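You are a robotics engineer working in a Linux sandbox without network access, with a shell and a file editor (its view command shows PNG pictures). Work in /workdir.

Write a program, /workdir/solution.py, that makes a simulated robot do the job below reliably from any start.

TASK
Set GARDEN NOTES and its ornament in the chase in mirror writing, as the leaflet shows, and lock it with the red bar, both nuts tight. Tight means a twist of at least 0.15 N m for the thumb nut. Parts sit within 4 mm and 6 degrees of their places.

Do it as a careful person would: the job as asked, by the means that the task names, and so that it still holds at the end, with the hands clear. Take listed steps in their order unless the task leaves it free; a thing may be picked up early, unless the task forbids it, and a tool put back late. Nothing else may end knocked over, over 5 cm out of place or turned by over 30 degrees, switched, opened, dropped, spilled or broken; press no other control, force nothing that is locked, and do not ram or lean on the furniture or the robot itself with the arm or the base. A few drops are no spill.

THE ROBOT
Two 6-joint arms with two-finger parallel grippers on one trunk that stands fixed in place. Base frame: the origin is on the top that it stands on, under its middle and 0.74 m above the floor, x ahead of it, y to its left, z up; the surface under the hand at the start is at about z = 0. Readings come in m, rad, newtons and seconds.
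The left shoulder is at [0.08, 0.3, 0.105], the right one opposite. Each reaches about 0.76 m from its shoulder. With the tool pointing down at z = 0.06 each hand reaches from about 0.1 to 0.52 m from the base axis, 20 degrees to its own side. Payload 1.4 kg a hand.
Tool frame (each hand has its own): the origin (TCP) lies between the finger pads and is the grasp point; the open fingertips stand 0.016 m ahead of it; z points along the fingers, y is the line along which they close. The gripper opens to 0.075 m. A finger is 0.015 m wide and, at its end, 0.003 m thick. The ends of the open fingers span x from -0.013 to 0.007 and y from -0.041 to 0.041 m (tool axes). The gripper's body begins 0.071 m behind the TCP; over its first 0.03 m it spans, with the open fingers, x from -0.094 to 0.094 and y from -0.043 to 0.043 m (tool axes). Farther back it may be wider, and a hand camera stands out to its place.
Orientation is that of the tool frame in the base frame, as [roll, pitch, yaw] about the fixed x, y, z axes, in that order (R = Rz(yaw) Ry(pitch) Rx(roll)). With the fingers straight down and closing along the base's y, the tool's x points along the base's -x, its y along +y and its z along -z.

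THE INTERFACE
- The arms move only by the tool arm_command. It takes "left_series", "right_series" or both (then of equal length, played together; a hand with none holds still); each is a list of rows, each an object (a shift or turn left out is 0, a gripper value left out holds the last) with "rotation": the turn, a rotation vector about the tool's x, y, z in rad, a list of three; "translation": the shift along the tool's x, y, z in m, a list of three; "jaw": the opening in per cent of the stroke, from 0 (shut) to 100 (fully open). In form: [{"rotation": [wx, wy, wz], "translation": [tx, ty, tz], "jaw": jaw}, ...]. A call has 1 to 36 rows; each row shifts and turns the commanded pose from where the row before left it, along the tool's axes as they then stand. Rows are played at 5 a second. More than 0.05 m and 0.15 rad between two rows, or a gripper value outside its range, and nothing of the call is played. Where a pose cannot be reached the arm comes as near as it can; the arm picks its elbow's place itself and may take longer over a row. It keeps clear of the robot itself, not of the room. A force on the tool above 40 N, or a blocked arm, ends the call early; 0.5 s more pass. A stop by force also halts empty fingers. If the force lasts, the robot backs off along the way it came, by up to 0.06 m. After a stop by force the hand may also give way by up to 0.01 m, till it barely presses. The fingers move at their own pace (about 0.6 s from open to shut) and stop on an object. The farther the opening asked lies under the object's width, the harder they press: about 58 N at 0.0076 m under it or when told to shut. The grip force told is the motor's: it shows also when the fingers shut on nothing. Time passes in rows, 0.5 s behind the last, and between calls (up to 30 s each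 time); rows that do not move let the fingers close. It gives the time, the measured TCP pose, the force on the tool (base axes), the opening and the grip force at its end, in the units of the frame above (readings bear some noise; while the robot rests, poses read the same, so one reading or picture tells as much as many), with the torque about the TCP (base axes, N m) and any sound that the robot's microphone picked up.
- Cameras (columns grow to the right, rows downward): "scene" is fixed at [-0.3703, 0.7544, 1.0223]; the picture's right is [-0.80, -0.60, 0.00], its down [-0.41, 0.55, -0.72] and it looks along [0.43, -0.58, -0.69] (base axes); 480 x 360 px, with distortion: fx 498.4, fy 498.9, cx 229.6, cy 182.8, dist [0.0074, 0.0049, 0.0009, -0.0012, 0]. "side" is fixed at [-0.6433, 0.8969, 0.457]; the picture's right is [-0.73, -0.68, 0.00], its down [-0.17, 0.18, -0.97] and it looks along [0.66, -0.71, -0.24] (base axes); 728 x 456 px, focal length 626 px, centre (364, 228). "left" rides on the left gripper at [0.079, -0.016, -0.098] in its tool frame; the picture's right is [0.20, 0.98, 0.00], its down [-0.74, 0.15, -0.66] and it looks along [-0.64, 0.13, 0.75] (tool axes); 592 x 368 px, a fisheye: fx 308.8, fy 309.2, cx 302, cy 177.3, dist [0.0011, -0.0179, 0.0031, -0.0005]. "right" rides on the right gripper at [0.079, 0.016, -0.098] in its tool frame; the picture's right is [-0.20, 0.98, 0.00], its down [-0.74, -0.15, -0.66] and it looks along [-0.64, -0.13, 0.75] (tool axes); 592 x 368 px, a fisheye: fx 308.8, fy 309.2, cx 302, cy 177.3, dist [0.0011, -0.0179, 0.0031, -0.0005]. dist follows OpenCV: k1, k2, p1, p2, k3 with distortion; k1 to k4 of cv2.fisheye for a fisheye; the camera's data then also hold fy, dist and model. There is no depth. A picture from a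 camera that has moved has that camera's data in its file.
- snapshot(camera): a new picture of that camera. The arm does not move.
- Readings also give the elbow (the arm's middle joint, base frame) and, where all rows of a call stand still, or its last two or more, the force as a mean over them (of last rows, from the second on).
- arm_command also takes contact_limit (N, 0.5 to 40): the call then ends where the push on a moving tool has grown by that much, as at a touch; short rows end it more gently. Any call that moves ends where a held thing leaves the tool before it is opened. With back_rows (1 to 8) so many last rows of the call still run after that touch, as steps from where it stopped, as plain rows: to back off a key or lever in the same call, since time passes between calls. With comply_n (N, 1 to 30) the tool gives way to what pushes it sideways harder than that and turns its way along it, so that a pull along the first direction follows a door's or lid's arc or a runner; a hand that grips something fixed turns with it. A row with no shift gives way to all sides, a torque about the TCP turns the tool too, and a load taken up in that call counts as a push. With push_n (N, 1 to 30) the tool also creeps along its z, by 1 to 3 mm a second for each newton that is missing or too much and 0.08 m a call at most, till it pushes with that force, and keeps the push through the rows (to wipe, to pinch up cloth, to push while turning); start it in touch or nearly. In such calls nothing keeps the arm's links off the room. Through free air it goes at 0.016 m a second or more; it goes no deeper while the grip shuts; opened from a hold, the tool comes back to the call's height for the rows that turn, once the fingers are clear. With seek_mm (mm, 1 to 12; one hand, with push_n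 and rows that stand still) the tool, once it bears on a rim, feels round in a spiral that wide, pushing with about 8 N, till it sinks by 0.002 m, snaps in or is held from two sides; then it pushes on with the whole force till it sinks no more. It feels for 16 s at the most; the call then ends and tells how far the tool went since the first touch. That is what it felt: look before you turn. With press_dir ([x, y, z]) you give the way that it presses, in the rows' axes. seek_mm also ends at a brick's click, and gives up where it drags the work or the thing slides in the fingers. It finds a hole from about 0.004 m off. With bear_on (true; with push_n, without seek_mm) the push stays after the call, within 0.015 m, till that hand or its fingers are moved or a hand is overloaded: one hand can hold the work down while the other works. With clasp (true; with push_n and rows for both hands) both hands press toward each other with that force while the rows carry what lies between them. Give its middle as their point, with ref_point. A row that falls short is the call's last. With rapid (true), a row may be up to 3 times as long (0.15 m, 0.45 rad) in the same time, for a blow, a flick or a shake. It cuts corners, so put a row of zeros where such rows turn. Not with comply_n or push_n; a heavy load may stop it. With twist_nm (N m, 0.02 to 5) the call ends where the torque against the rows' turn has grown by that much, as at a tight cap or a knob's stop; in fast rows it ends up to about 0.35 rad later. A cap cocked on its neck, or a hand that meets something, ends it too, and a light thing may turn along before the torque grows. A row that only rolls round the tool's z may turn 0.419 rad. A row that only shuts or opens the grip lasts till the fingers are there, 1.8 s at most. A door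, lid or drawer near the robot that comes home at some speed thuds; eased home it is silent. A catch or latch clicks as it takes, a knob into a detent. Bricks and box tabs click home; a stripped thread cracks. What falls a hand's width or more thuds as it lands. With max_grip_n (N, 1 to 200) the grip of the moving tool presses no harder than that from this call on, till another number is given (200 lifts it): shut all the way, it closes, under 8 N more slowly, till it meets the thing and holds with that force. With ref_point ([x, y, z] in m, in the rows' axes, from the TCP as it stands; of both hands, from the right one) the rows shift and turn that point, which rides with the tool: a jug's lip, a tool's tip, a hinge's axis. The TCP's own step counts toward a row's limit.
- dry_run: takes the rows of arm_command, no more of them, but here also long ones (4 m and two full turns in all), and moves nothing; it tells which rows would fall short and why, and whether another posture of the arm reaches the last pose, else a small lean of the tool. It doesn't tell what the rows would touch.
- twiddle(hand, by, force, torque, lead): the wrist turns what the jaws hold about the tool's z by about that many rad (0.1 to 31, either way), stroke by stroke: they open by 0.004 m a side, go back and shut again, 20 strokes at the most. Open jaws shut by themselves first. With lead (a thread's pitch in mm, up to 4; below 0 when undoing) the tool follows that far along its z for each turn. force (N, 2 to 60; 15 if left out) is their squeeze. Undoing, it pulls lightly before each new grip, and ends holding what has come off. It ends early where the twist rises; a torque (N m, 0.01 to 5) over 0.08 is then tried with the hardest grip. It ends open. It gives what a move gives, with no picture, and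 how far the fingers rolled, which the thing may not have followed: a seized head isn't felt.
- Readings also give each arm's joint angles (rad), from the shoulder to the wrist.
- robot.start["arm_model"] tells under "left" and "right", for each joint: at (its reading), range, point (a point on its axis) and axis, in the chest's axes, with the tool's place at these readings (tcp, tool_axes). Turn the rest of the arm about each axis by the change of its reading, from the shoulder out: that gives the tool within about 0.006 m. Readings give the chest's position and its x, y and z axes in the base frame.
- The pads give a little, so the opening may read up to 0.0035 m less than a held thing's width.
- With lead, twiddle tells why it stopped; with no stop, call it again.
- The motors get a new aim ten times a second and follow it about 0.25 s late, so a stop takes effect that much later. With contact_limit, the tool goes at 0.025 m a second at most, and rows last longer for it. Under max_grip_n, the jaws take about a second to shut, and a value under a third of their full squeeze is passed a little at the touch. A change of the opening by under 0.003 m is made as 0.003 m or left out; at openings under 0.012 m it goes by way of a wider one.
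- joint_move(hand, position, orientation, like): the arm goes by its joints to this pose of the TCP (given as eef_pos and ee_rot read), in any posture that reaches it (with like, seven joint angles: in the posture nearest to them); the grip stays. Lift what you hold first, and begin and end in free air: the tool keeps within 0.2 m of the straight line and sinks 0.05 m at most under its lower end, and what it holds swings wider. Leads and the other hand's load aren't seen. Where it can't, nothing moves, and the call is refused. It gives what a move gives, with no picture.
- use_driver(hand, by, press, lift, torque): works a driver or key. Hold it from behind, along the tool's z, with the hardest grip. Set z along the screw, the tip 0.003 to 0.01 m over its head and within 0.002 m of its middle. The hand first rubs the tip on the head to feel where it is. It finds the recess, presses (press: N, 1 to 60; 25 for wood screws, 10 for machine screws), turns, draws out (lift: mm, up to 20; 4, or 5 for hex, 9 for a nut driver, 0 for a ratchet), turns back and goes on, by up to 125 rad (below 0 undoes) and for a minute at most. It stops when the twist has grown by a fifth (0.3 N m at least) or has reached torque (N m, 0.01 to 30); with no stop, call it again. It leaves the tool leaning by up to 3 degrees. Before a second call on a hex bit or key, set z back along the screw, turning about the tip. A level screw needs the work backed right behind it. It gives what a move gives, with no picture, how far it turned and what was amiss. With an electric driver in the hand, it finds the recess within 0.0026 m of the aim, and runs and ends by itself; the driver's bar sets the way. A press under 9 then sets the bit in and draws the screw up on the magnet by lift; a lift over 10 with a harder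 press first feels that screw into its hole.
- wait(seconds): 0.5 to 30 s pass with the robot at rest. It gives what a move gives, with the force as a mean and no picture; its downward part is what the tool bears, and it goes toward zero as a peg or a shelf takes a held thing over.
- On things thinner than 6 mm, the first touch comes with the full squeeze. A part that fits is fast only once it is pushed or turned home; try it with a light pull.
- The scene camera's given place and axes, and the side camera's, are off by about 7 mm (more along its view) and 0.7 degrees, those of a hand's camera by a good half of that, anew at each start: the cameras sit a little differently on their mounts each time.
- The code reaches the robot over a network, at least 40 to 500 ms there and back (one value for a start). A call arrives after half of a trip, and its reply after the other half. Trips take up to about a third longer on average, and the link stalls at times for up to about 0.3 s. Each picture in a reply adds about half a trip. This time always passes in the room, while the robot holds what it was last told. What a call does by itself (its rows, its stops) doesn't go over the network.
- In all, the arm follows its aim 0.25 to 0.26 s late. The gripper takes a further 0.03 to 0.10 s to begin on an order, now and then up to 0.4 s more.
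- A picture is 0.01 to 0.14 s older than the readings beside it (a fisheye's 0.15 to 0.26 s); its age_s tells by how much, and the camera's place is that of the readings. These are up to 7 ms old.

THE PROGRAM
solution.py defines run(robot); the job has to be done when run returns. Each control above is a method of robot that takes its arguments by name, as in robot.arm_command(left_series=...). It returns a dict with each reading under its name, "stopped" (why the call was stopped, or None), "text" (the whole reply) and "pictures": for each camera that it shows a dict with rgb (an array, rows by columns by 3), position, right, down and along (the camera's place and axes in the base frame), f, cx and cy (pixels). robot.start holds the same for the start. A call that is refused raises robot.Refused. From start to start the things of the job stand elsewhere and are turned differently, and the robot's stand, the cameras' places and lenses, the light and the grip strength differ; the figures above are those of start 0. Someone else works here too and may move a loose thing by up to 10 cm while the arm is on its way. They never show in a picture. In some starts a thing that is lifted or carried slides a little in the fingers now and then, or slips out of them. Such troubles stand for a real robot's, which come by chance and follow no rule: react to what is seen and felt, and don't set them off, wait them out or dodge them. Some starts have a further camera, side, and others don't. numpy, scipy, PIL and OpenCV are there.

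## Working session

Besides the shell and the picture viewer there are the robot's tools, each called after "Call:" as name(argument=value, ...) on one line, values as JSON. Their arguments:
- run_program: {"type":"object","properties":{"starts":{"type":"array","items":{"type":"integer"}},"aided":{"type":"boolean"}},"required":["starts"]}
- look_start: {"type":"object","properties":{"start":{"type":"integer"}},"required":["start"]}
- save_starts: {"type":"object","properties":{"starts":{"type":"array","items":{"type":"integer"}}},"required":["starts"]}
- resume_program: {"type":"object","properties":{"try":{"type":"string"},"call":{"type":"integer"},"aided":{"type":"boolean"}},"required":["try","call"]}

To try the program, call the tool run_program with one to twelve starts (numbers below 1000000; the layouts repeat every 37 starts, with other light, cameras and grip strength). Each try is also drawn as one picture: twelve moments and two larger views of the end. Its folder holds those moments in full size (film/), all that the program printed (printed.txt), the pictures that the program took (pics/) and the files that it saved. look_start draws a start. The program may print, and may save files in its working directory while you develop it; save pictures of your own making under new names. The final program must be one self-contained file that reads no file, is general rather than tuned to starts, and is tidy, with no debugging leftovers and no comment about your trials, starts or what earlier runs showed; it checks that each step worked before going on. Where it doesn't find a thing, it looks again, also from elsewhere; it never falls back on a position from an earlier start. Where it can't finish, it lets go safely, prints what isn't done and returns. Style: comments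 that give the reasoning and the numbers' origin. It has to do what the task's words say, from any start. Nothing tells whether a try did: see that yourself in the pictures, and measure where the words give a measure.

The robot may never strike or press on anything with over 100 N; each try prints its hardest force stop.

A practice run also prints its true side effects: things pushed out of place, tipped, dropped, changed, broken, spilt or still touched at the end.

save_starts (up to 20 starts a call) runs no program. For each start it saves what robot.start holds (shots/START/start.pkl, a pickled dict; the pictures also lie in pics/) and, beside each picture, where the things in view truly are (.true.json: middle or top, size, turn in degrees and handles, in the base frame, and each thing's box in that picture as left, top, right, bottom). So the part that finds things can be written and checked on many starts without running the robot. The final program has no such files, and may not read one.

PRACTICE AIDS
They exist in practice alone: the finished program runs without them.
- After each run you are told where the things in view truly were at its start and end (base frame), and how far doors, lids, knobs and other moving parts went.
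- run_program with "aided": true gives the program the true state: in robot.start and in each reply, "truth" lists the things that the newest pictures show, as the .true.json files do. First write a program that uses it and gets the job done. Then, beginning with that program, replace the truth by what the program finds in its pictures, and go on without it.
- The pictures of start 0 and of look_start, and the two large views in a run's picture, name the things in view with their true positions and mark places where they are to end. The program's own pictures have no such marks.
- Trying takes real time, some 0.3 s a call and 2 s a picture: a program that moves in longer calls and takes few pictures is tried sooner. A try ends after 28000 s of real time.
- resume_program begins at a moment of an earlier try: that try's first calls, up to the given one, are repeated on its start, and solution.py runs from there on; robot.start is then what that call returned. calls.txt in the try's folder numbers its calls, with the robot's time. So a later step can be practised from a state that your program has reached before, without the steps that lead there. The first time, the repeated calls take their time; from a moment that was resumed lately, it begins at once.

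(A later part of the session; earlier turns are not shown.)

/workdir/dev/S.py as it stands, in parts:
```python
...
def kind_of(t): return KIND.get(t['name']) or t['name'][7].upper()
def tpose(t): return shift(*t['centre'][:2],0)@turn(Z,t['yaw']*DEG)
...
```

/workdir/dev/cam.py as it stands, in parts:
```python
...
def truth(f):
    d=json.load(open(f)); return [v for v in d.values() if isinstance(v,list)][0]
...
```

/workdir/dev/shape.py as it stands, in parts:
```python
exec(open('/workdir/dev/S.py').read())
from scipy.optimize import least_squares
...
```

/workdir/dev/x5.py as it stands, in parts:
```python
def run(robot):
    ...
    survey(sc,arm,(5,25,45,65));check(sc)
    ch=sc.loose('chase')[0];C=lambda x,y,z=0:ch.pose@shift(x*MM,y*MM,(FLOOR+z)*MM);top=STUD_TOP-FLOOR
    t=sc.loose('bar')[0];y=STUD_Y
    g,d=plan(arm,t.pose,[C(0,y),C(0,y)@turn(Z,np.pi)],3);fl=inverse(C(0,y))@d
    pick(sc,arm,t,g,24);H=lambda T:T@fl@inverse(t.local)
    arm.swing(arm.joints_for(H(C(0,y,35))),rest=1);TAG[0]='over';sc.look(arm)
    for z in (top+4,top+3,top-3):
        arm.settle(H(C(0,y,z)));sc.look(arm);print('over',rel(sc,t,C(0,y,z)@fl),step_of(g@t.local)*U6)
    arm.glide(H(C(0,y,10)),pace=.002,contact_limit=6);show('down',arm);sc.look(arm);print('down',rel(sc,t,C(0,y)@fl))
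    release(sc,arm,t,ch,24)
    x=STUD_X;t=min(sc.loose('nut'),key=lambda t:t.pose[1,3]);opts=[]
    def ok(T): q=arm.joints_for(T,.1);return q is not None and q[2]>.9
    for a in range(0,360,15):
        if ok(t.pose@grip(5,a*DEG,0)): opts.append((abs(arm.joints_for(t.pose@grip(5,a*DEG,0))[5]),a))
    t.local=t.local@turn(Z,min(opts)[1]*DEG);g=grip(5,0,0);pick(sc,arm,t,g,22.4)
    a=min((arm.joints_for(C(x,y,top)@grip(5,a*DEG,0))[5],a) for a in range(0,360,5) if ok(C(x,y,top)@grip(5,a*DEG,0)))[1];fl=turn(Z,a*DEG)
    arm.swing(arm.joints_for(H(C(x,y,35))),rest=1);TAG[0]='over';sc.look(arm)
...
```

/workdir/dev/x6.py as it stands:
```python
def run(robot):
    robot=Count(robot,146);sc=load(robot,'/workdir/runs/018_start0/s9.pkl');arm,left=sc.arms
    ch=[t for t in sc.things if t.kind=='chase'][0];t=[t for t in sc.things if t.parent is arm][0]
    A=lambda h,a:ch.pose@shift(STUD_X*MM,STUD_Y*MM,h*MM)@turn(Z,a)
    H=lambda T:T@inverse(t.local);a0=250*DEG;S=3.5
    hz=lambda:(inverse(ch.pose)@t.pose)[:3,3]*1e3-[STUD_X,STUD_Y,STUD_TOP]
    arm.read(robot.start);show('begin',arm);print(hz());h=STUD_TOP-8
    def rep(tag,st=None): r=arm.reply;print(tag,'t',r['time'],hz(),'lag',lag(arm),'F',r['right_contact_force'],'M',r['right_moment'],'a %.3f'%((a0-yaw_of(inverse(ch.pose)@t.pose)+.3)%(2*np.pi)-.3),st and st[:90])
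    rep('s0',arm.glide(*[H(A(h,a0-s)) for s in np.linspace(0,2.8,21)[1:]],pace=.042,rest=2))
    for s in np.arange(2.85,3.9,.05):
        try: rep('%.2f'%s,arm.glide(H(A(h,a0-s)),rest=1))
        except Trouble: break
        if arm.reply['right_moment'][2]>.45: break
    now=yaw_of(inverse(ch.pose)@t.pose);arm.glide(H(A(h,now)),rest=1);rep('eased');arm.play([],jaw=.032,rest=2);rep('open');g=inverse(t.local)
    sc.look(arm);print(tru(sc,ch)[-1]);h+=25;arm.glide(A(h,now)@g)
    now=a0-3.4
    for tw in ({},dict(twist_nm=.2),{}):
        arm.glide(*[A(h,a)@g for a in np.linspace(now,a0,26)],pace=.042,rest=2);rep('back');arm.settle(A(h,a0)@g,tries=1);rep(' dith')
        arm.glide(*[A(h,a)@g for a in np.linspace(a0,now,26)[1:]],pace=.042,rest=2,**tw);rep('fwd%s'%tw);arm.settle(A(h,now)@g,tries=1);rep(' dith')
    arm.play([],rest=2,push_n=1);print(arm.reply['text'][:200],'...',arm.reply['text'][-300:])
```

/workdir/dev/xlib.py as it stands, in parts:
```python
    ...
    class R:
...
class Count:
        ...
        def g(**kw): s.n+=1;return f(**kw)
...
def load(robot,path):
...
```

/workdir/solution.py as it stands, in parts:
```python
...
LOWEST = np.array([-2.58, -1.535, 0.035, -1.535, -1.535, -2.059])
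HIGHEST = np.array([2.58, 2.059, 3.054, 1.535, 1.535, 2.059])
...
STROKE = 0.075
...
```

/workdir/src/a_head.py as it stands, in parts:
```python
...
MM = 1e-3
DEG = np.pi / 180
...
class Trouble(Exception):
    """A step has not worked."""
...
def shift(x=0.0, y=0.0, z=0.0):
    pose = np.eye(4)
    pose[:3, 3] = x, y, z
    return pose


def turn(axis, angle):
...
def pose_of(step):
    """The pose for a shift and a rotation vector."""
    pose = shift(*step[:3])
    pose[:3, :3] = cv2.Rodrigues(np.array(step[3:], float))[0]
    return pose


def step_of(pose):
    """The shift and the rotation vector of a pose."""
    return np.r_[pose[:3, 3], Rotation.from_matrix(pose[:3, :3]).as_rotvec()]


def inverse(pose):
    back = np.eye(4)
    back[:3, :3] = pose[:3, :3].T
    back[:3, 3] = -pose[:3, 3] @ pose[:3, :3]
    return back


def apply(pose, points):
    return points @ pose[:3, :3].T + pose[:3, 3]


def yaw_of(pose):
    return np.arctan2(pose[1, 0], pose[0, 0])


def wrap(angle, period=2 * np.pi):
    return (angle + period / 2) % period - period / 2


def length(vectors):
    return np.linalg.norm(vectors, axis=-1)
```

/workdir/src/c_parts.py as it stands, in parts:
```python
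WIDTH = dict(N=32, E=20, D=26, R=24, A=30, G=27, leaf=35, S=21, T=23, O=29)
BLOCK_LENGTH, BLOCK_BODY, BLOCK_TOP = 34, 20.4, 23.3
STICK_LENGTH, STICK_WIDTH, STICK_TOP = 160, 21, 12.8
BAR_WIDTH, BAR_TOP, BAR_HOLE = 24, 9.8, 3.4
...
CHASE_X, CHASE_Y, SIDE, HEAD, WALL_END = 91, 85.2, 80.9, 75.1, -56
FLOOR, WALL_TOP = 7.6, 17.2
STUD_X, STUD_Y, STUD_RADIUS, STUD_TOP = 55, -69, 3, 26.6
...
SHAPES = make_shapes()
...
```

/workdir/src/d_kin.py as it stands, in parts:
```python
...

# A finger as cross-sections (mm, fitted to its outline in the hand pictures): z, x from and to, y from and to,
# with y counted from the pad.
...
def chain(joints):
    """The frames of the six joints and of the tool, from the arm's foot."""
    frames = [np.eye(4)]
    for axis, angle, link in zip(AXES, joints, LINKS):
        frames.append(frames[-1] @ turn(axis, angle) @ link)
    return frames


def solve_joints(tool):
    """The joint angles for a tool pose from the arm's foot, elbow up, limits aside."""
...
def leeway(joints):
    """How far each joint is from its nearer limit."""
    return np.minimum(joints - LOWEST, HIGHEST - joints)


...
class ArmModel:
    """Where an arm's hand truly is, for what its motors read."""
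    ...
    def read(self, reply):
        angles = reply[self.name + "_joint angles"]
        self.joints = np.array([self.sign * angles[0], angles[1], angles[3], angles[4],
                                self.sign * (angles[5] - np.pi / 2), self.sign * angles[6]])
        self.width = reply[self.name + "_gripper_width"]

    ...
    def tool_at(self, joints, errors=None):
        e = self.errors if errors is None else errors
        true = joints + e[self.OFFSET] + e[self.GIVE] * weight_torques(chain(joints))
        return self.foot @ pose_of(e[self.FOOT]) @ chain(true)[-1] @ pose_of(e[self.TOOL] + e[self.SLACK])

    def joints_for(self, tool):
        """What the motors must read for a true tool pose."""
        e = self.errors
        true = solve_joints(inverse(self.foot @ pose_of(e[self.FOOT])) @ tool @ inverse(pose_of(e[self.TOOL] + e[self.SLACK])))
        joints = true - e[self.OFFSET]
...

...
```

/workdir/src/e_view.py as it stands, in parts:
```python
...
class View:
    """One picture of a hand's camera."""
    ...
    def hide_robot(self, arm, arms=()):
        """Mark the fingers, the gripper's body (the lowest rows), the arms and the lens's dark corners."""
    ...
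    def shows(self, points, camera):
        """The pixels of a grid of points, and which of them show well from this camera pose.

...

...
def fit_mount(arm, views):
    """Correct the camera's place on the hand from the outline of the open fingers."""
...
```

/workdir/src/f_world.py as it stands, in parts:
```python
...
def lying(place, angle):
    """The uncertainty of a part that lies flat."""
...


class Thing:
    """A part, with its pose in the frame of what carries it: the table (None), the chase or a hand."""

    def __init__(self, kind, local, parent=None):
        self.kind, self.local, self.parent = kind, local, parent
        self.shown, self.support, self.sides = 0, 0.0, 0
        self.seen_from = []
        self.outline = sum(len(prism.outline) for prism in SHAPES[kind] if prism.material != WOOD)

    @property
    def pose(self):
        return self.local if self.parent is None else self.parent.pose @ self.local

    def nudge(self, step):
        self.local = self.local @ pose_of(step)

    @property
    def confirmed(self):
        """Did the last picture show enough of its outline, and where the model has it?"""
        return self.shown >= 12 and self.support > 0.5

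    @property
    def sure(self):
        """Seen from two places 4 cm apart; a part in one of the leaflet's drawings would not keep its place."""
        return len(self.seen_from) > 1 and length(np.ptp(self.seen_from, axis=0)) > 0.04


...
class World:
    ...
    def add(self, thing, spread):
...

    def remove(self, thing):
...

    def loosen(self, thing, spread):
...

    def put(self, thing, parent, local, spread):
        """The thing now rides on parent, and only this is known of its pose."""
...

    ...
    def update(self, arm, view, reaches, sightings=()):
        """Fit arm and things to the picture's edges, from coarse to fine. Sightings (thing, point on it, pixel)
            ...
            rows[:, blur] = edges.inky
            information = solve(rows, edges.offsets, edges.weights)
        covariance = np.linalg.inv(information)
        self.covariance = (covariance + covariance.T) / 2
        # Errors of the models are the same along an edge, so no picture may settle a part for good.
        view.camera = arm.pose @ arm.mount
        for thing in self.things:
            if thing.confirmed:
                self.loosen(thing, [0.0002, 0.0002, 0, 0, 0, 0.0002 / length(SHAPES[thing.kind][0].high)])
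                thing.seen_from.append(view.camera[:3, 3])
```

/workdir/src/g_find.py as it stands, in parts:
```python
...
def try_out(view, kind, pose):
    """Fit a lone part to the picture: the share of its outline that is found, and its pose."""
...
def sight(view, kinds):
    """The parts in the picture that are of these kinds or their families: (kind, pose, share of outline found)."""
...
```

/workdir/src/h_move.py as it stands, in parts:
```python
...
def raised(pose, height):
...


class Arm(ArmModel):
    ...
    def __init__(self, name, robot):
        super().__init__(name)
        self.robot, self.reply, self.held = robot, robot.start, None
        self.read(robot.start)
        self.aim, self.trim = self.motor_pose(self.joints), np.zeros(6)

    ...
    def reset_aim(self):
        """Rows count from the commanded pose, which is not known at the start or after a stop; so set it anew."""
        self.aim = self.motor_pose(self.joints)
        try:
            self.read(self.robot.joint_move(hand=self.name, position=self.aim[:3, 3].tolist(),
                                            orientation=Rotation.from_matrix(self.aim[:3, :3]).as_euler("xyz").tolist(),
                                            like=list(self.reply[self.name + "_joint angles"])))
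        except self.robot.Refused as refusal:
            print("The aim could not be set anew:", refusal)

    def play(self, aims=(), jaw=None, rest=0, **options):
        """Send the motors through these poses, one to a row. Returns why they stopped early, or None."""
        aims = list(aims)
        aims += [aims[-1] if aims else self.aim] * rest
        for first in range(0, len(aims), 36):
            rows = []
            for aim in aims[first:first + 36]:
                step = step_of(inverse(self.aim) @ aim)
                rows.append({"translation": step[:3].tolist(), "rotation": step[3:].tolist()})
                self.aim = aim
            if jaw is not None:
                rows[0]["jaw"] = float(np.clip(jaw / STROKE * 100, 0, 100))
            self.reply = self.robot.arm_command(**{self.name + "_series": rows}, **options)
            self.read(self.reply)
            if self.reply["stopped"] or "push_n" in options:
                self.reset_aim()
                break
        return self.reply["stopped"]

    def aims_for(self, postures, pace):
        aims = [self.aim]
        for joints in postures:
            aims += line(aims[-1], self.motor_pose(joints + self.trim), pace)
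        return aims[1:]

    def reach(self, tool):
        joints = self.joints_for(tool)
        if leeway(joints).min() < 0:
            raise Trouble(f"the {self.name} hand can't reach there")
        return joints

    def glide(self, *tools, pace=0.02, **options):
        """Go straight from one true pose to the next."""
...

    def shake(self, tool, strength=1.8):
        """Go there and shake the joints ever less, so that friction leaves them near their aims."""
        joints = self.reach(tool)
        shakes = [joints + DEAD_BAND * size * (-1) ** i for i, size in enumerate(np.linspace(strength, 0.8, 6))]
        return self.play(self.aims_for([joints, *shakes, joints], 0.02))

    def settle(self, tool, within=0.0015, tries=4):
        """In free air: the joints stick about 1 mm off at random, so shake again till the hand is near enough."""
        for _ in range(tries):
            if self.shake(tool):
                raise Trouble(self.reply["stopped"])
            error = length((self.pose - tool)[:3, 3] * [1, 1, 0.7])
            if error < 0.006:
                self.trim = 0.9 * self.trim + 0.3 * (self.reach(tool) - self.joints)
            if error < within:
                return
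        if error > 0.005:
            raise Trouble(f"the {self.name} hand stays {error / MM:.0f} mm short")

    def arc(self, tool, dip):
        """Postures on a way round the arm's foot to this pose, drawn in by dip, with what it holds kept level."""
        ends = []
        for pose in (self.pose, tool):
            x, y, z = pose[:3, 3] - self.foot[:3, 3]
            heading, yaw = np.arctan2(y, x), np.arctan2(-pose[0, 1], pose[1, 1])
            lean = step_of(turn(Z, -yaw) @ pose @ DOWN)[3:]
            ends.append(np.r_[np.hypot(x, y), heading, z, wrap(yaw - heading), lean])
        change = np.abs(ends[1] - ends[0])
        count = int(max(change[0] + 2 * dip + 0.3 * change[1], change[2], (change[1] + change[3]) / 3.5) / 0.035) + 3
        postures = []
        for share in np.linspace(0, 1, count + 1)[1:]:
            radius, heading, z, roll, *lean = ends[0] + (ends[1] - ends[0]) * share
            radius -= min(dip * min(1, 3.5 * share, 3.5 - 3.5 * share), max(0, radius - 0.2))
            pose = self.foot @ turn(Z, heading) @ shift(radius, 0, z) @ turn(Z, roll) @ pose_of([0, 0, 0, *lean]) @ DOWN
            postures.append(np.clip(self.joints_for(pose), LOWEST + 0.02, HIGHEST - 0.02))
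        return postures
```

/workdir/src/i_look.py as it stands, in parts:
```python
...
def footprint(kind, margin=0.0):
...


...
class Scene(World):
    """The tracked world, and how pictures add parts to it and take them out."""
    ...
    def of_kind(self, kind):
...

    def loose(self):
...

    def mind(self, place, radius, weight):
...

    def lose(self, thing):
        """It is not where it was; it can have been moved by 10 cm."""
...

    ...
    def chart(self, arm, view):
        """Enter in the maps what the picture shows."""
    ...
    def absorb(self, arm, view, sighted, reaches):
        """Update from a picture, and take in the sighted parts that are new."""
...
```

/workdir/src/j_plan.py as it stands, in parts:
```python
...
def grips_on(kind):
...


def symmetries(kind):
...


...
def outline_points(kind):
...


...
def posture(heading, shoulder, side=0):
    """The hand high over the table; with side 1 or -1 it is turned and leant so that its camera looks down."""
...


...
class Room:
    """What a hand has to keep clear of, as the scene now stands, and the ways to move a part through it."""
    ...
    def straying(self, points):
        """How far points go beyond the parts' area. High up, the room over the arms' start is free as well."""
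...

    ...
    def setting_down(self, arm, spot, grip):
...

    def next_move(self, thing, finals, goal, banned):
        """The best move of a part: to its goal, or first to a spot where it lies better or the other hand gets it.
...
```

```bash
cd /workdir; python3 - <<'EOF'
import re
p='src/h_move.py';s=open(p).read()
s=s.replace('''        self.robot, self.reply, self.held = robot, robot.start, None
''','''        self.robot, self.reply, self.held, self.grip = robot, robot.start, None, None
''')
old=s[s.index('    def play(self'):s.index('    def aims_for')]
new='''    def play(self, aims=(), jaw=None, rest=0, **options):
        """Send the motors through these poses, one to a row. True if they stopped early, as the options ask."""
        aims = list(aims)
        aims += [aims[-1] if aims else self.aim] * rest
        for first in range(0, len(aims), 36):
            rows = []
            for aim in aims[first:first + 36]:
                step = step_of(inverse(self.aim) @ aim)
                rows.append({"translation": step[:3].tolist(), "rotation": step[3:].tolist()})
                self.aim = aim
            if jaw is not None:
                rows[0]["jaw"] = float(np.clip(jaw / STROKE * 100, 0, 100))
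            self.reply = self.robot.arm_command(**{self.name + "_series": rows}, **options)
            self.read(self.reply)
            stopped = self.reply["stopped"]
            if stopped or "push_n" in options:
                self.reset_aim()
            if self.held and not self.holds(self.grip):
                raise Trouble(f"the {self.held.kind} has slipped")
            if stopped and not options:
                raise Trouble(stopped)
            if stopped:
                return True
        return False

    def holds(self, grip):
        """The pads give by up to 3.5 mm."""
        return -0.004 < self.width - grip.span < 0.002

'''
s=s.replace(old,new)
s=s.replace('''        if leeway(joints).min() < 0:
''','''        if leeway(joints).min() < -0.01:
''')
s=s.replace('''            if self.shake(tool):
                raise Trouble(self.reply["stopped"])
''','''            self.shake(tool)
''')
s=s.replace('''        return self.play(self.aims_for([joints, *shakes, joints], 0.02))
''','''        self.play(self.aims_for([joints, *shakes, joints], 0.02))
''')
s=s.replace('''    def arc(self''','''    def lower(self, tool):
        """Go down gently. Friction alone can stop the move once; what stops it twice is in the way."""
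        for limit in (7, 10):
            if not self.glide(tool, pace=0.005, contact_limit=limit) or (self.pose - tool)[Z, 3] < 0.002:
                break
        if (self.pose - tool)[Z, 3] > 0.0035:
            raise Trouble(f"something is in the way {(self.pose - tool)[Z, 3] / MM:.0f} mm too high")

    def rise(self, height):
        """Go straight up, as far as the joints allow."""
        joints = np.clip(self.joints_for(raised(self.pose, height)), LOWEST, HIGHEST)
        self.play(self.aims_for([joints], 0.012), rest=1)

    def arc(self''')
open(p,'w').write(s)

p='src/f_world.py';s=open(p).read()
s=s.replace('''class Thing:''','''def sliding(place, angle):
    """The uncertainty that a push along the table adds."""
    return np.array([place, place, 0, 0, 0, angle])


class Thing:''')
s=s.replace('self.loosen(thing, [0.0002, 0.0002, 0, 0, 0, 0.0002 / length(SHAPES[thing.kind][0].high)])','self.loosen(thing, sliding(0.0002, 0.0002 / length(SHAPES[thing.kind][0].high)))')
open(p,'w').write(s)
EOF
cat > src/k_hand.py <<'EOF'
# ---------------------------------------------------------------- handling

def level(pose, height):
    """The pose of a part that is let go there and comes to lie flat."""
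    return shift(*pose[:2, 3], height) @ turn(Z, yaw_of(pose))


class Handler:
    """Finds parts, takes them up and puts them down, with one hand at a time."""

    def __init__(self, robot):
        self.scene = Scene(robot)
        self.banned, self.lenses = [], {}

    @property
    def chase(self):
        return self.scene.of_kind("chase")[0]

    def park(self, arm):
        if np.abs(arm.joints - PARKED).max() > 0.1:
            arm.play(arm.aims_for(Room(self.scene).way(arm, arm.tool_at(PARKED)), 0.04))

    def travel(self, arm, tool, jaw=None):
        """Two still rows end the way, because a picture is up to 0.26 s older than the readings."""
        for other in self.scene.arms:
            if other is not arm:
                self.park(other)
        arm.play(arm.aims_for(Room(self.scene).way(arm, tool), 0.04), jaw=jaw, rest=2)

    def prepare(self):
        """Find each camera's place on its hand from two pictures, and shut the jaws, which then hide less."""
        for arm in self.scene.arms:
            arm.reset_aim()
            self.park(arm)
            arm.play(jaw=STROKE, rest=2)
            lens = self.lenses[arm] = self.scene.snapshot(arm)
            fit_mount(arm, [View(self.scene.robot.start["pictures"][arm.name]), lens])
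            arm.play(jaw=0, rest=1)
            lens.hide_robot(arm)
            self.scene.mind(arm.foot[:3, 3] + [0.2, 0, 0], 0.4, 0.5)

    def survey(self, enough, looks):
        """Look from the most telling safe postures till enough() holds."""
        scene = self.scene
        postures = [(arm, posture(arm.sign * heading * DEG, shoulder, side)) for arm in scene.arms
                    for heading in range(-60, 76, 15) for shoulder in (-0.33, 0.05, 0.24) for side in (-1, 1)]

        def worth(entry):
            arm, joints = entry
            tool = arm.tool_at(joints)
            risk = room.risk(arm, joints, tool)
            shown = self.lenses[arm].shows(GRID[::2, ::2], tool @ arm.mount)[1]
            effort = 4 + np.abs(joints - arm.joints).max()
            return (risk < 3) * np.exp(-risk) * scene.interest[::2, ::2][shown].sum() / effort

        for _ in range(looks):
            if enough():
                break
            for thing in scene.things:
                if not thing.sure:
                    scene.mind(thing.pose[:3, 3], 0.03, 3)
            room = Room(scene)
            arm, joints = postures.pop(np.argmax([worth(entry) for entry in postures]))
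            self.travel(arm, arm.tool_at(joints), jaw=0)
            scene.look(arm, SHAPES, reaches=(10, 6, 4, 2))

    def find(self, kind):
        def found():
            return [thing for thing in self.scene.loose() if thing.kind == kind and thing.sure]

        self.survey(found, 25)
        if not found():
            raise Trouble(f"no {kind} is to be found")
        return found()

    def confirm(self, arm, thing):
        """Look at a part that the hand is about to take."""
        view = self.scene.look(arm)
        if thing in self.scene.things and not thing.confirmed:
            self.scene.lose(thing)
            self.scene.absorb(arm, view, sight(view, [thing.kind]), (6, 4, 2))
        if thing not in self.scene.things:
            raise Trouble(f"the {thing.kind} is not where it was")
        if thing.kind == "S":
            # Its bows differ by only 1.2 mm, which shows from nearby alone.
            upright, flipped = (try_out(view, "S", thing.pose @ turn(Z, angle))[0] for angle in (0, np.pi))
            if flipped > upright + 0.03:
                thing.local = thing.local @ turn(Z, np.pi)
                self.scene.put(thing, thing.parent, thing.local, lying(0.002, 0.05))
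                raise Trouble("the S lies the other way round")

    def take(self, move):
        arm, thing, grip = move.arm, move.thing, move.grip

        def grasp():
            return thing.pose @ move.symmetry @ grip.pose

        for _ in range(3):
            self.travel(arm, raised(grasp(), CARRY - 0.01), jaw=grip.span + OPENING)
            self.confirm(arm, thing)
            if length((arm.pose - grasp())[:2, 3]) < 0.006:
                break
        self.banned.append((arm, grip.quarter, grip.tilt))
        arm.settle(raised(grasp(), SHAPES[thing.kind][-1].high[Z] - TIP_HEIGHT[thing.kind] * MM + 0.004), 0.002)
        arm.lower(grasp())
        arm.settle(grasp(), tries=1)
        self.confirm(arm, thing)
        if length((arm.pose - grasp())[:3, 3]) > 0.0012:
            arm.settle(grasp(), 0.0012)
        arm.play(jaw=0, rest=2)
        if not arm.holds(grip):
            arm.play(jaw=grip.span + OPENING, rest=2)
            self.scene.loosen(thing, lying(0.005, 0.2))
            raise Trouble(f"the jaws missed the {thing.kind}")
        # The jaws centre and square the part; along their faces it stays as it lay.
        off = step_of(grip.pose @ inverse(arm.pose) @ thing.pose @ move.symmetry)
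        local = inverse(grip.pose) @ pose_of(off)
        local = pose_of(step_of(local @ grip.pose) * [1, 0, 1, 0, 1, 0]) @ inverse(grip.pose)
        self.scene.put(thing, arm, local, [0.0007] * 3 + [0.012] * 3)
        arm.held, arm.grip = thing, grip
        arm.rise(CARRY)
        self.banned.pop()

    def follow(self, arm):
        """Look at the held part and at where it goes. It may have slid in the fingers since the last look."""
        scene, thing = self.scene, arm.held
        before = thing.support
        scene.look(arm)
        if thing.support < max(0.55, before - 0.12):
            along, about = np.abs(thing.local[Y, :3]) < 0.7, np.abs(thing.local[Y, :3]) > 0.7
            scene.loosen(thing, np.r_[0.005 * along, 0.15 * about])
            scene.update(arm, scene.views[arm], (24, 16, 10, 6, 4, 2))

    def carry(self, arm, goal):
        """Bring the held part to the pose that goal() gives as the pictures now have it, in free air."""
        self.travel(arm, goal() @ inverse(arm.held.local))
        self.follow(arm)

    def release(self, arm, parent, opening=OPENING):
        """Let go, rise and look. The part drops to the table or to the chase's floor."""
        thing, arm.held = arm.held, None
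        arm.play(jaw=arm.grip.span + opening, rest=2)
        local = level(inverse(parent.pose) @ thing.pose, FLOOR * MM) if parent else level(thing.pose, 0)
        self.scene.put(thing, parent, local, lying(0.002, 0.03))
        arm.rise(CARRY - 0.01)
        self.scene.look(arm)

    def put_down(self, arm, spot):
        self.carry(arm, lambda: raised(spot, CARRY))
        arm.lower(raised(spot, -0.001) @ inverse(arm.held.local))
        self.release(arm, None)

    def free_hand(self, arm):
        """After a trouble: be clear of the parts, with nothing in the hand."""
        thing = arm.held
        if thing and not arm.holds(arm.grip):
            arm.held = None
            self.scene.lose(thing)
            arm.play(jaw=max(arm.width, 0.01) + 0.004, rest=1)
        if arm.pose[Z, 3] < CARRY + 0.025:
            arm.rise(CARRY + 0.03 - arm.pose[Z, 3])
        if arm.held:
            room = Room(self.scene)
            spots = itertools.islice(room.spots(thing.kind, thing.pose, thing.pose), 300)
            costs = [(room.setting_down(arm, spot, arm.grip) + detour, spot) for spot, detour in spots]
            if not costs:
                raise Trouble(f"there is no room to put the {thing.kind} down")
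            self.put_down(arm, min(costs, key=lambda entry: entry[0])[1])


EOF
cat > src/l_job.py <<'EOF'
# ---------------------------------------------------------------- the job

# The leaflet's rows from left to right, with the head wall at the top: GARDEN, and NOTES with the leaf, mirrored.
ROWS = [[*"NEDRAG"], ["leaf", *"SETON"], []]
# The nuts' thread, measured from how they sink as they turn.
PITCH = 0.001
# How far each kind enters beside its place and over it (mm); the gaps leave room for the fingers and for errors.
ENTRY = dict.fromkeys(WIDTH, (5, -3, 2)) | dict(stick=(0, -7, 2), bar=(0, 0, 11), nut=(0, 0, 0))

Place = namedtuple("Place", "kind pose ends_row")


def layout():
    """The leaflet's steps: each part with its pose in the chase, packed against the head wall and to the left."""
    places, y = [], HEAD
    for row in ROWS:
        places.append(("stick", 0, y - STICK_WIDTH / 2, FLOOR, False))
        x, y = -SIDE, y - STICK_WIDTH
        for kind in row:
            places.append((kind, x + WIDTH[kind] / 2, y - BLOCK_LENGTH / 2, FLOOR, kind == row[-1]))
            x += WIDTH[kind]
        y -= BLOCK_LENGTH
    places.append(("bar", 0, STUD_Y, FLOOR, False))
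    places += [("nut", x, STUD_Y, FLOOR + BAR_TOP, False) for x in (-STUD_X, STUD_X)]
    return [Place(kind, shift(x * MM, y * MM, z * MM), last) for kind, x, y, z, last in places]


class Job(Handler):
    """Fills the chase step by step."""

    def at(self, place, x=0.0, y=0.0, z=0.0, lean=0.0):
        """A pose so many mm from a place."""
        return self.chase.pose @ place.pose @ shift(x * MM, y * MM, z * MM) @ turn(Y, lean)

    def holding(self, arm, place, *offset):
        """The tool's pose that has the held part so many mm from its place."""
        return self.at(place, *offset) @ inverse(arm.held.local)

    def misfit(self, thing, place):
        """How far (mm) the part's corners lie from where they belong, along each axis of the chase."""
        corners = footprint(thing.kind)
        offs = [apply(inverse(self.at(place)) @ thing.pose @ same, corners) - corners for same in symmetries(thing.kind)]
        return np.abs(min(offs, key=lambda off: np.abs(off).sum())).max(0) / MM

    def stir(self):
        """A push may have moved the chase and anything in it a little."""
        self.scene.loosen(self.chase, sliding(0.0005, 0.003))
        for thing in self.scene.fixed:
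            self.scene.loosen(thing, sliding(0.0007, 0.007))

    def check(self, thing, place):
        """The task allows 4 mm; the rest is left for the error of the pictures."""
        if thing not in self.scene.things or not thing.confirmed:
            raise Trouble(f"the {thing.kind} is not seen in its place")
        if self.misfit(thing, place).max() > 3:
            raise Trouble(f"the {thing.kind} lies {self.misfit(thing, place).max():.0f} mm off its place")

    def finals(self, room, place):
        """The ways to hold a part that let a hand set it in, each with its cost."""
        found = []
        for arm, grip in itertools.product(self.scene.arms, grips_on(place.kind)):
            if place.kind == "nut":
                turns = self.stroke(room, arm, place, grip) if abs(grip.tilt) < 20 * DEG else []
                cost = 12 / np.ptp(turns) + 10 * abs(grip.tilt) if len(turns) > 3 else np.inf
            else:
                cost = room.cost(arm, self.at(place, *ENTRY[place.kind]) @ grip.pose, grip.span + 0.001)
            if cost < np.inf and grip.quarter % 2 == 0:
                found.append((cost, arm, grip))
        return found

    def fetch(self, place):
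        """Get a part for this place into a hand, by way of the table where one grip won't do."""
        for _ in range(4):
            things = self.find(place.kind)
            things = [thing for thing in things if thing.parent is self.chase] or things
            finals = self.finals(Room(self.scene, things[0] if things[0].parent else None), place)
            moves = [Room(self.scene, thing).next_move(thing, finals, self.at(place), self.banned) for thing in things]
            move = min(moves, key=lambda move: move.cost)
            if move.cost == np.inf:
                raise Trouble(f"no hand can bring the {place.kind} to its place")
            self.take(move)
            if move.spot is None:
                return move.arm
            self.put_down(move.arm, move.spot)
        raise Trouble(f"the {place.kind} does not come to lie as it should")

    def hover(self, arm, place, *offset, within=0.0012):
        """Hold the part just over what it must clear, and correct that from a picture."""
        arm.settle(self.holding(arm, place, *offset), 0.002)
        self.follow(arm)
        if length((arm.pose - self.holding(arm, place, *offset))[:2, 3]) > within:
            arm.settle(self.holding(arm, place, *offset), within, 6)

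    def set_block(self, arm, place):
        """Enter clear of the others and slide home. The arm is soft sideways (0.5 N a mm), so aiming 3 mm too far
        packs the row. The last block has 2 mm to spare, so it packs the row from above the wall and then goes down."""
        thing, (x, y, z) = arm.held, ENTRY[place.kind]
        self.hover(arm, place, x, y, BLOCK_TOP + 4)
        if place.ends_row:
            over_wall = WALL_TOP - FLOOR + 4
            arm.lower(self.holding(arm, place, x, y, over_wall))
            arm.shake(self.holding(arm, place, -3, y, over_wall))
            x = -3
        arm.lower(self.holding(arm, place, x, y, z))
        arm.glide(self.holding(arm, place, x, 1, z), self.holding(arm, place, -3, 2, z), pace=0.003)
        arm.shake(self.holding(arm, place, -3, 2, z))
        arm.glide(self.holding(arm, place, -1, 0.5, -1), pace=0.002)
        self.stir()
        self.release(arm, self.chase)
        self.check(thing, place)

    def set_stick(self, arm, place):
        """A stick has 2 mm to spare in length, so one end goes in first and finds its wall, then the other follows."""
        thing, (_, y, z) = arm.held, ENTRY["stick"]
        room = Room(self.scene)
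        end = min((1, -1), key=lambda end: room.cost(arm, self.holding(arm, place, 0, y, 10, end * 5 * DEG)))
        # Leant by 5 degrees its ends lie 7 mm under and over its middle.
        lean = end * 5 * DEG
        self.hover(arm, place, -4 * end, y, BLOCK_TOP + 10, lean)
        arm.lower(self.holding(arm, place, -4 * end, y, z + 7.5, lean))
        arm.shake(self.holding(arm, place, 4 * end, y, z + 7.5, lean))
        arm.glide(*[self.holding(arm, place, 4 * end, y, z + 7.5 * share, lean * share) for share in np.linspace(1, 0, 6)],
                  pace=0.002)
        arm.glide(self.holding(arm, place, end, y, -0.5), pace=0.002)
        self.stir()
        self.release(arm, self.chase, 0.004)
        if not thing.confirmed or self.misfit(thing, place)[X] > 2.5:
            raise Trouble("the stick does not lie between the walls")
        self.push_home(arm, thing, place)
        self.check(thing, place)

    def push_home(self, arm, stick, place):
        """Push the stick to the head with the shut fingers, which are 4 mm thick where they touch it.

        The bar will have only 1 mm to spare, so all must be packed."""
        touch = -STICK_WIDTH / 2 - 4
        for beyond in (6, 9, 12):
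            short = (inverse(self.at(place)) @ stick.pose)[Y, 3] / MM
            behind, ahead = (self.at(place, 0, y) @ arm.grip.pose for y in (short + touch - 4, touch + beyond))
            arm.glide(raised(behind, 0.025), jaw=0, rest=2)
            arm.lower(behind)
            arm.glide(ahead, pace=0.003)
            arm.shake(ahead)
            arm.glide(self.at(place, 0, touch - 4) @ arm.grip.pose, pace=0.005)
            arm.rise(CARRY)
            self.stir()
            self.scene.loosen(self.chase, sliding(0.002, 0.01))
            self.scene.put(stick, self.chase, place.pose, lying(0.0015, 0.02))
            self.scene.look(arm, reaches=(10, 6, 4, 2))
            if stick not in self.scene.things or self.misfit(stick, place)[Y] < 1:
                return

    def set_bar(self, arm, place):
        """The fingers don't fit between bar and stick, so the bar is let go half way down the studs."""
        thing, studs = arm.held, STUD_TOP - FLOOR
        for _ in range(4):
            self.hover(arm, place, 0, 0, studs + 3, within=0.0007)
            for _ in range(2):
                arm.shake(self.holding(arm, place, 0, 0, studs - 3.5))
            if self.misfit(thing, place)[Z] < studs - 2:
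                break
        else:
            raise Trouble("the bar does not go onto the studs")
        arm.lower(self.holding(arm, place, *ENTRY["bar"]))
        self.release(arm, self.chase, 0.006)
        self.check(thing, place)

    def stroke(self, room, arm, place, grip):
        """The longest run of turns round a stud at which the hand is at ease, clockwise."""
        turns = np.arange(0, -4 * np.pi, -10 * DEG)
        costs = np.tile([room.cost(arm, self.at(place) @ turn(Z, angle) @ grip.pose) for angle in turns[:36]], 2)
        runs = [list(run) for easy, run in itertools.groupby(range(72), lambda i: costs[i] < costs.min() + 1.5) if easy]
        return turns[max(runs, key=len)[:36]] if runs else []

    def set_nut(self, arm, place):
        nut = arm.held
        turns = self.stroke(Room(self.scene), arm, place, arm.grip)
        stud = place._replace(pose=place.pose @ turn(Z, turns[0]))
        top = STUD_TOP - FLOOR - BAR_TOP
        self.carry(arm, lambda: self.at(stud, 0, 0, CARRY / MM - BAR_TOP))
        for _ in range(4):
            self.hover(arm, stud, 0, 0, top + 3, within=0.0007)
            arm.shake(self.holding(arm, stud, 0, 0, top - 2.5))
            # On the stud it sinks 2.5 mm into its lead-in; on the stud's rim it stays above the top.
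            if self.height(nut, place) > top - 1.3:
                arm.play(rest=3, push_n=5, seek_mm=3)
            if self.height(nut, place) < top - 1:
                break
        else:
            raise Trouble("the nut does not go onto the stud")
        self.screw(arm, nut, place, turns)

    def height(self, thing, place):
        return (inverse(self.at(place)) @ thing.pose)[Z, 3] / MM

    def screw(self, arm, nut, place, turns):
        """Run the nut down stroke by stroke, till the twist rises with the nut on the bar."""
        scene, grip, hold = self.scene, arm.grip, inverse(nut.local)
        arm.held = None
        scene.put(nut, self.chase, place.pose @ shift(z=self.height(nut, place) * MM), [0.0005] * 3 + [0.003] * 3)
        scene.fixed.append(nut)

        def tool(angle, down=0.0):
            """The nut is round, so its pose counts only as a place."""
            return self.at(place, 0, 0, self.height(nut, place) - down / MM) @ turn(Z, angle) @ hold

        def twist(start, pace, torque):
            """Turn on to the stroke's end, bearing down a little. Returns the turn at which the twist stopped it."""
            angles = np.append(np.arange(start, turns[-1], -pace)[1:], turns[-1])
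            tools = [tool(angle, 0.0007 + PITCH * (start - angle) / (2 * np.pi)) for angle in angles]
            if arm.glide(*tools, pace=0.045, rest=1, twist_nm=torque):
                middle = (turns[0] + turns[-1]) / 2
                return middle + wrap(yaw_of(inverse(self.at(place)) @ arm.pose @ inverse(hold)) - middle)

        try:
            for _ in range(int(12 * 2 * np.pi / np.ptp(turns)) + 6):
                # Fast strokes stop up to 0.35 rad (0.16 N m) late; the slow try after it proves the twist.
                stop = twist(turns[0], 0.14, 0.2)
                tight = stop is not None and twist(stop, 0.04, 0.27) is not None
                arm.play(jaw=grip.span + 0.01, rest=2)
                turned = turns[0] - (turns[-1] if stop is None else stop)
                nut.local = raised(nut.local, -PITCH * turned / (2 * np.pi))
                scene.loosen(nut, [0, 0, 0.0006, 0, 0, 0])
                scene.loosen(self.chase, sliding(0.0005, 0.01))
                if tight:
                    break
                hold = grip.pose
                back = np.linspace(turns[0] - turned, turns[0], int(turned / 0.14) + 2)
                arm.glide(*[tool(angle, -0.001) for angle in back], pace=0.045)
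                arm.settle(tool(turns[0]), tries=2)
                scene.look(arm)
                if not nut.confirmed:
                    raise Trouble("the nut is not seen on its stud")
                if length((arm.pose - tool(turns[0]))[:3, 3]) > 0.0015:
                    arm.settle(tool(turns[0]))
                arm.play(jaw=0, rest=2)
                if not arm.holds(grip):
                    arm.play(jaw=grip.span + 0.01, rest=2)
                    raise Trouble("the jaws missed the nut on its stud")
            else:
                raise Trouble("the nut does not get tight")
            arm.rise(CARRY - 0.01)
            scene.look(arm)
            if self.height(nut, place) > 2:
                raise Trouble(f"the nut sticks {self.height(nut, place):.0f} mm over the bar")
        finally:
            scene.fixed.remove(nut)

    def fill(self, place):
        """Do one step of the leaflet, trying again after a trouble."""
        self.banned.clear()
        for attempt in range(10):
            try:
                for arm in self.scene.arms:
                    self.free_hand(arm) if attempt else None
                arm = self.fetch(place)
                thing = arm.held
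                if place.kind == "nut":
                    self.set_nut(arm, place)
                else:
                    self.carry(arm, lambda: self.at(place, *ENTRY[place.kind][:2], CARRY / MM - FLOOR))
                    {"stick": self.set_stick, "bar": self.set_bar}.get(place.kind, self.set_block)(arm, place)
                self.scene.fixed.append(thing)
                return
            except Trouble as trouble:
                print(f"{place.kind}: {trouble}")
        raise Trouble(f"the {place.kind} could not be set")

    def complete(self):
        kinds = ["chase"] + [place.kind for place in layout()]
        return all(sum(thing.sure for thing in self.scene.of_kind(kind)) >= kinds.count(kind) for kind in kinds)

    def withdraw(self):
        for arm in self.scene.arms:
            self.free_hand(arm)
        for arm in self.scene.arms:
            self.park(arm)


def run(robot):
    job, places = Job(robot), layout()
    try:
        job.prepare()
        job.survey(job.complete, 25)
        if not job.scene.of_kind("chase"):
            raise Trouble("the chase is not to be found")
        while places:
            job.fill(places[0])
            places.pop(0)
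    except Trouble as trouble:
        print(f"Stopped: {trouble}.")
    job.withdraw()
    print("Not done: " + ", ".join(place.kind for place in places) if places else "The forme is set and locked.")
EOF
cat > dev/fake.py <<'EOF'
# offline logic/planner check with perfect kinematics and perception. usage: fake.py starts...
exec(open('/workdir/dev/S.py').read())
import json
class Fake:
    class Refused(Exception): pass
    def __init__(s,k):
        s.start=pickle.load(open(f'/workdir/shots/{k}/start.pkl','rb'));s.t=0;s.looks=0
        T=json.load(open(f'/workdir/shots/{k}/pics/000_scene.true.json'))['things']
        s.truth=[(kind_of(t),tpose(t)) for t in T];s.m={h:ArmModel(h) for h in('right','left')}
        for m in s.m.values(): m.read(s.start);m.aim=m.foot@chain(m.joints)[-1]
        rng=np.random.default_rng(k);need=['nut','nut']+[x for x in('bar','R') if x not in[a for a,_ in s.truth]]
        P=np.array([p[:2,3] for _,p in s.truth])
        for kind in need:
            while True:
                w=rng.dirichlet(np.ones(len(P))*.15);p=shift(*(w@P))@turn(Z,rng.uniform(0,6.3));pts=apply(p,outline_points(kind))
                if all((np.abs(apply(inverse(q),pts))[:,:2]-SHAPES[kk][0].high[:2]).max(1).min()>.025 for kk,q in s.truth): break
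            s.truth.append((kind,p))
        s.spun=0;s.far=0
    def reply(s,stopped=None):
        r=dict(stopped=stopped,time=s.t,text='')
        for h,m in s.m.items():
            q=m.joints;r[h+'_joint angles']=[m.sign*q[0],q[1],0,q[2],q[3],m.sign*q[4]+np.pi/2,m.sign*q[5]];r[h+'_gripper_width']=m.width
        return r
    def joint_move(s,hand,**k): m=s.m[hand];m.aim=m.foot@chain(m.joints)[-1];return s.reply()
    def arm_command(s,left_series=None,right_series=None,**o):
        h='left' if left_series else 'right';m=s.m[h];rows=left_series or right_series;assert 0<len(rows)<=36;s.t+=.8
        for r in rows:
            assert length(np.array(r['translation']))<=.05 and length(np.array(r['rotation']))<=.15,r
            m.aim=m.aim@pose_of(np.r_[r['translation'],r['rotation']]);s.t+=max(.2,length(np.array(r['translation']))/.025*('contact_limit' in o))
            q=solve_joints(inverse(m.foot)@m.aim);s.far=min(s.far,leeway(q).min());m.joints=q
            if 'jaw' in r:
                m.width=r['jaw']*STROKE/100;s.t+=.6
                if r['jaw']==0:
                    for t in SC[0].things:
                        if t.kind!='chase' and length((t.pose-m.aim)[:2,3])<.012 and abs(m.aim[2,3]-t.pose[2,3])<.034:
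                            c=np.abs((inverse(m.aim)@t.pose)[1,:2]);m.width=2*SHAPES[t.kind][0].high[c.argmax()]-.0007
            if 'twist_nm' in o:
                nut=SC[0].fixed[-1]
                if nut.local[2,3]<(FLOOR+BAR_TOP+.3)*MM: return s.reply('twist')
        return s.reply()
    def snapshot(s,camera): return dict(pictures=s.start['pictures'])
SC=[None]
def look(self,arm,search=(),reaches=()):
    SC[0]=self;R=self.robot;R.t+=.6;R.looks+=1
    v=self.views.get(arm) or self.snapshot(arm);self.views[arm]=v;v.hide_robot(arm,self.arms);v.camera=arm.pose@arm.mount
    for e in list(R.truth):
        if search and v.shows(apply(e[1],footprint(e[0])*.7)[None],v.camera)[1].all(): self.add(Thing(*e),lying(.001,.01));R.truth=[x for x in R.truth if x is not e]
    for t in self.things:
        t.shown,t.support=50,.9
        if v.shows(t.pose[None,None,:3,3],v.camera)[1].all(): t.seen_from.append(v.camera[:3,3])
    v.rgb[:]=100;self.chart(arm,v);return v
Scene.look=look;fit_mount=lambda *a:1;try_out=lambda *a:(1,None)
_take=Job.take
def take(self,m):
    OUT.append('%s:%s%d/%d=%.0f%s'%(m.thing.kind,m.arm.name[0],m.grip.quarter,round(m.grip.tilt/DEG),m.cost,'' if m.spot is None else '>'));_take(self,m)
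Job.take=take
_screw=Job.screw
def screw(self,arm,nut,place,turns): OUT.append('(%.0f)'%(np.ptp(turns)/DEG));_screw(self,arm,nut,place,turns)
Job.screw=screw
_survey=Job.survey
def survey(self,e,n):
    a=self.scene.robot.looks;_survey(self,e,n);a=self.scene.robot.looks-a
    if a: OUT.append('survey%d'%a)
Job.survey=survey
for k in map(int,sys.argv[1:]):
    OUT=[];R=Fake(k);t=time.time();run(R);print(k,'t%.0f looks%d cpu%.0f lim%.2f'%(R.t,R.looks,time.time()-t,R.far),' '.join(OUT),flush=True)
EOF
timeout 500 python3 dev/fake.py 0 2>&1 | tail -20
```

```text
Traceback (most recent call last):
  File "/workdir/dev/fake.py", line 66, in <module>
    OUT=[];R=Fake(k);t=time.time();run(R);print(k,'t%.0f looks%d cpu%.0f lim%.2f'%(R.t,R.looks,time.time()-t,R.far),' '.join(OUT),flush=True)
                                   ~~~^^^
  File "/workdir/src/l_job.py", line 283, in run
    job.prepare()
    ~~~~~~~~~~~^^
  File "/workdir/src/k_hand.py", line 38, in prepare
    arm.play(jaw=0, rest=1)
    ~~~~~~~~^^^^^^^^^^^^^^^
  File "/workdir/src/h_move.py", line 52, in play
    self.reply = self.robot.arm_command(**{self.name + "_series": rows}, **options)
                 ~~~~~~~~~~~~~~~~~~~~~~^^^^^^^^^^^^^^^^^^^^^^^^^^^^^^^^^^^^^^^^^^^^
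  File "/workdir/dev/fake.py", line 34, in arm_command
    for t in SC[0].things:
             ^^^^^^^^^^^^
AttributeError: 'NoneType' object has no attribute 'things'
```

```bash
cd /workdir; sed -i "s/if r\['jaw'\]==0:/if r['jaw']==0 and SC[0]:/" dev/fake.py; timeout 500 python3 dev/fake.py 0 2>&1 | tail -20
```

```text
Stopped: the chase is not to be found.
Not done: stick, N, E, D, R, A, G, stick, leaf, S, E, T, O, N, stick, bar, nut, nut
0 t249 looks25 cpu4 lim0.00 survey25
```

```bash
cd /workdir; cat > /tmp/a.py <<'EOF'
import sys;sys.argv=['x']
exec(open('/workdir/dev/fake.py').read())
R=Fake(0);job=Job(R);job.prepare();sc=job.scene;room=Room(sc)
arm=sc.arms[0]
for sh in (-.33,.05,.24):
  for side in (-1,1):
    for h in (-30,0,30,60):
        q=posture(h*DEG,sh,side);T=arm.tool_at(q);c=T@arm.mount;g=job.lenses[arm].shows(GRID,c)[1];p=GRID[g]
        body=apply(T,BODY)
        print(sh,side,h,'tcp',T[:3,3]*1e3,'cam',c[:3,3]*1e3,'n',g.sum(),'mid',p.mean(0)[:2]*1e3,'risk %.1f'%room.risk(arm,q,T),'stray %.3f'%room.straying(body),'bodyz %.3f'%body[:,2].min())
EOF
python3 /tmp/a.py
```

```text
-0.33 -1 -30 tcp [ 165.1 -487.9  194. ] cam [ 134.9 -504.9  316. ] n 1449 mid [ 156.8 -474.4] risk 35.1 stray 0.168 bodyz 0.218
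-0.33 -1 0 tcp [ 245.  -410.2  194. ] cam [ 227.3 -440.   316. ] n 1462 mid [ 228.  -403.3] risk 14.3 stray 0.115 bodyz 0.218
-0.33 -1 30 tcp [ 275.3 -302.9  194. ] cam [ 274.9 -337.6  316. ] n 1456 mid [ 257.3 -306.5] risk 0.0 stray 0.000 bodyz 0.218
-0.33 -1 60 tcp [ 247.9 -194.9  194. ] cam [ 264.9 -225.1  316. ] n 1465 mid [ 233.8 -206.2] risk 0.0 stray 0.000 bodyz 0.218
-0.33 1 -30 tcp [ 275.3 -297.1  194. ] cam [ 303.  -278.6  316.4] n 1462 mid [ 283.8 -307.9] risk 2.8 stray 0.062 bodyz 0.218
-0.33 1 0 tcp [ 245.  -189.8  194. ] cam [ 259.7 -160.   316.4] n 1464 mid [ 259.  -194.1] risk 0.0 stray 0.000 bodyz 0.218
-0.33 1 30 tcp [ 165.1 -112.1  194. ] cam [163.  -78.9 316.4] n 1453 mid [ 180.  -110.2] risk 0.0 stray 0.000 bodyz 0.218
-0.33 1 60 tcp [ 57.1 -84.7 194. ] cam [ 38.6 -57.  316.4] n 1324 mid [ 90.2 -65.3] risk 0.6 stray 0.000 bodyz 0.218
0.05 -1 -30 tcp [ 250.6 -537.3  208. ] cam [ 220.4 -554.3  329.9] n 1337 mid [ 235.2 -527.5] risk 68.9 stray 0.228 bodyz 0.232
0.05 -1 0 tcp [ 343.7 -410.2  208. ] cam [ 326.1 -440.   329.9] n 1338 mid [ 325.7 -409.9] risk 52.1 stray 0.200 bodyz 0.232
0.05 -1 30 tcp [ 360.8 -253.5  208. ] cam [ 360.5 -288.2  329.9] n 1337 mid [ 345.8 -262.2] risk 0.0 stray 0.000 bodyz 0.232
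0.05 -1 60 tcp [ 297.3 -109.4  208. ] cam [ 314.3 -139.6  329.9] n 1337 mid [ 287.5 -124.8] risk 0.0 stray 0.000 bodyz 0.232
0.05 1 -30 tcp [ 360.8 -346.5  208. ] cam [ 388.5 -328.   330.3] n 1340 mid [ 373.3 -352.8] risk 35.6 stray 0.169 bodyz 0.232
0.05 1 0 tcp [ 343.7 -189.8  208. ] cam [ 358.5 -160.   330.3] n 1340 mid [ 357.  -188.7] risk 0.0 stray 0.000 bodyz 0.232
0.05 1 30 tcp [250.6 -62.7 208. ] cam [248.5 -29.5 330.3] n 1332 mid [261.6 -54.8] risk 0.0 stray 0.000 bodyz 0.232
0.05 1 60 tcp [106.5   0.8 208. ] cam [ 88.   28.5 330.3] n 1307 mid [118.7  15.6] risk 0.0 stray 0.000 bodyz 0.232
0.24 -1 -30 tcp [ 293.5 -562.   200.7] cam [ 263.3 -579.1  322.7] n 1397 mid [ 280.9 -551.2] risk 92.7 stray 0.261 bodyz 0.225
0.24 -1 0 tcp [ 393.3 -410.2  200.7] cam [ 375.6 -440.   322.7] n 1412 mid [ 375.1 -406.7] risk 84.5 stray 0.250 bodyz 0.225
0.24 -1 30 tcp [ 403.7 -228.8  200.7] cam [ 403.4 -263.4  322.7] n 1406 mid [ 386.7 -234.3] risk 98.0 stray 0.267 bodyz 0.225
0.24 -1 60 tcp [322.  -66.5 200.7] cam [339.1 -96.7 322.7] n 1397 mid [311.2 -79.1] risk 0.0 stray 0.000 bodyz 0.225
0.24 1 -30 tcp [ 403.7 -371.2  200.7] cam [ 431.4 -352.8  323.1] n 1406 mid [ 414.4 -379.5] risk 98.0 stray 0.267 bodyz 0.225
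0.24 1 0 tcp [ 393.3 -189.8  200.7] cam [ 408.  -160.   323.1] n 1404 mid [ 406.5 -191.7] risk 0.0 stray 0.000 bodyz 0.225
0.24 1 30 tcp [293.5 -38.  200.7] cam [291.4  -4.7 323.1] n 1401 mid [305.4 -33.2] risk 0.0 stray 0.000 bodyz 0.225
0.24 1 60 tcp [131.2  43.7 200.7] cam [112.8  71.4 323.1] n 1392 mid [142.1  55.3] risk 0.0 stray 0.000 bodyz 0.225
```

```bash
cd /workdir; python3 - <<'EOF'
p='dev/fake.py';s=open(p).read()
s=s.replace("v.shows(apply(e[1],footprint(e[0])*.7)[None],v.camera)[1].all()","v.shows(apply(e[1],outline_points(e[0])*.8)[None],v.camera)[1].mean()>(.7 if e[0]=='chase' else .9)")
open(p,'w').write(s)
EOF
cat > /tmp/a.py <<'EOF'
import sys;sys.argv=['x']
exec(open('/workdir/dev/fake.py').read())
OUT=[];R=Fake(0);job=Job(R);job.prepare();sc=job.scene
l=Scene.look
def lk(s,arm,*a,**k):
    v=l(s,arm,*a,**k);print(arm.name,v.camera[:3,3]*1e3,len(s.things),sum(t.sure for t in s.things),[e[0] for e in R.truth],[t.kind for t in s.things if not t.sure]);return v
Scene.look=lk
job.survey(job.complete,14)
EOF
python3 /tmp/a.py
```

```text
right [291.4  -4.7 323.1] 9 0 ['stick', 'G', 'E', 'N', 'stick', 'T', 'E', 'stick', 'nut', 'bar'] ['chase', 'A', 'R', 'D', 'N', 'O', 'S', 'leaf', 'nut']
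right [172.   10.1 330.3] 11 6 ['G', 'E', 'N', 'stick', 'T', 'E', 'stick', 'bar'] ['A', 'O', 'leaf', 'stick', 'nut']
right [ 358.5 -160.   330.3] 14 8 ['E', 'N', 'stick', 'T', 'bar'] ['A', 'stick', 'nut', 'G', 'E', 'stick']
left [259.7 160.  316.4] 16 11 ['N', 'stick', 'bar'] ['G', 'E', 'stick', 'E', 'T']
right [ 384.6 -242.   330.3] 17 14 ['stick', 'bar'] ['E', 'T', 'N']
left [408.  160.  323.1] 17 16 ['stick', 'bar'] ['N']
right [ 353.3 -366.4  329.9] 17 17 ['stick', 'bar'] []
right [ 277.3 -280.7  316. ] 17 17 ['stick', 'bar'] []
left [274.9 337.6 316. ] 18 17 ['bar'] ['stick']
left [353.3 366.4 329.9] 18 18 ['bar'] []
right [163.  -78.9 316.4] 18 18 ['bar'] []
left [216.7 113.  316.4] 18 18 ['bar'] []
left [102.2  59.7 316.4] 18 18 ['bar'] []
right [ 401.1 -353.6  322.7] 19 18 [] ['bar']
```

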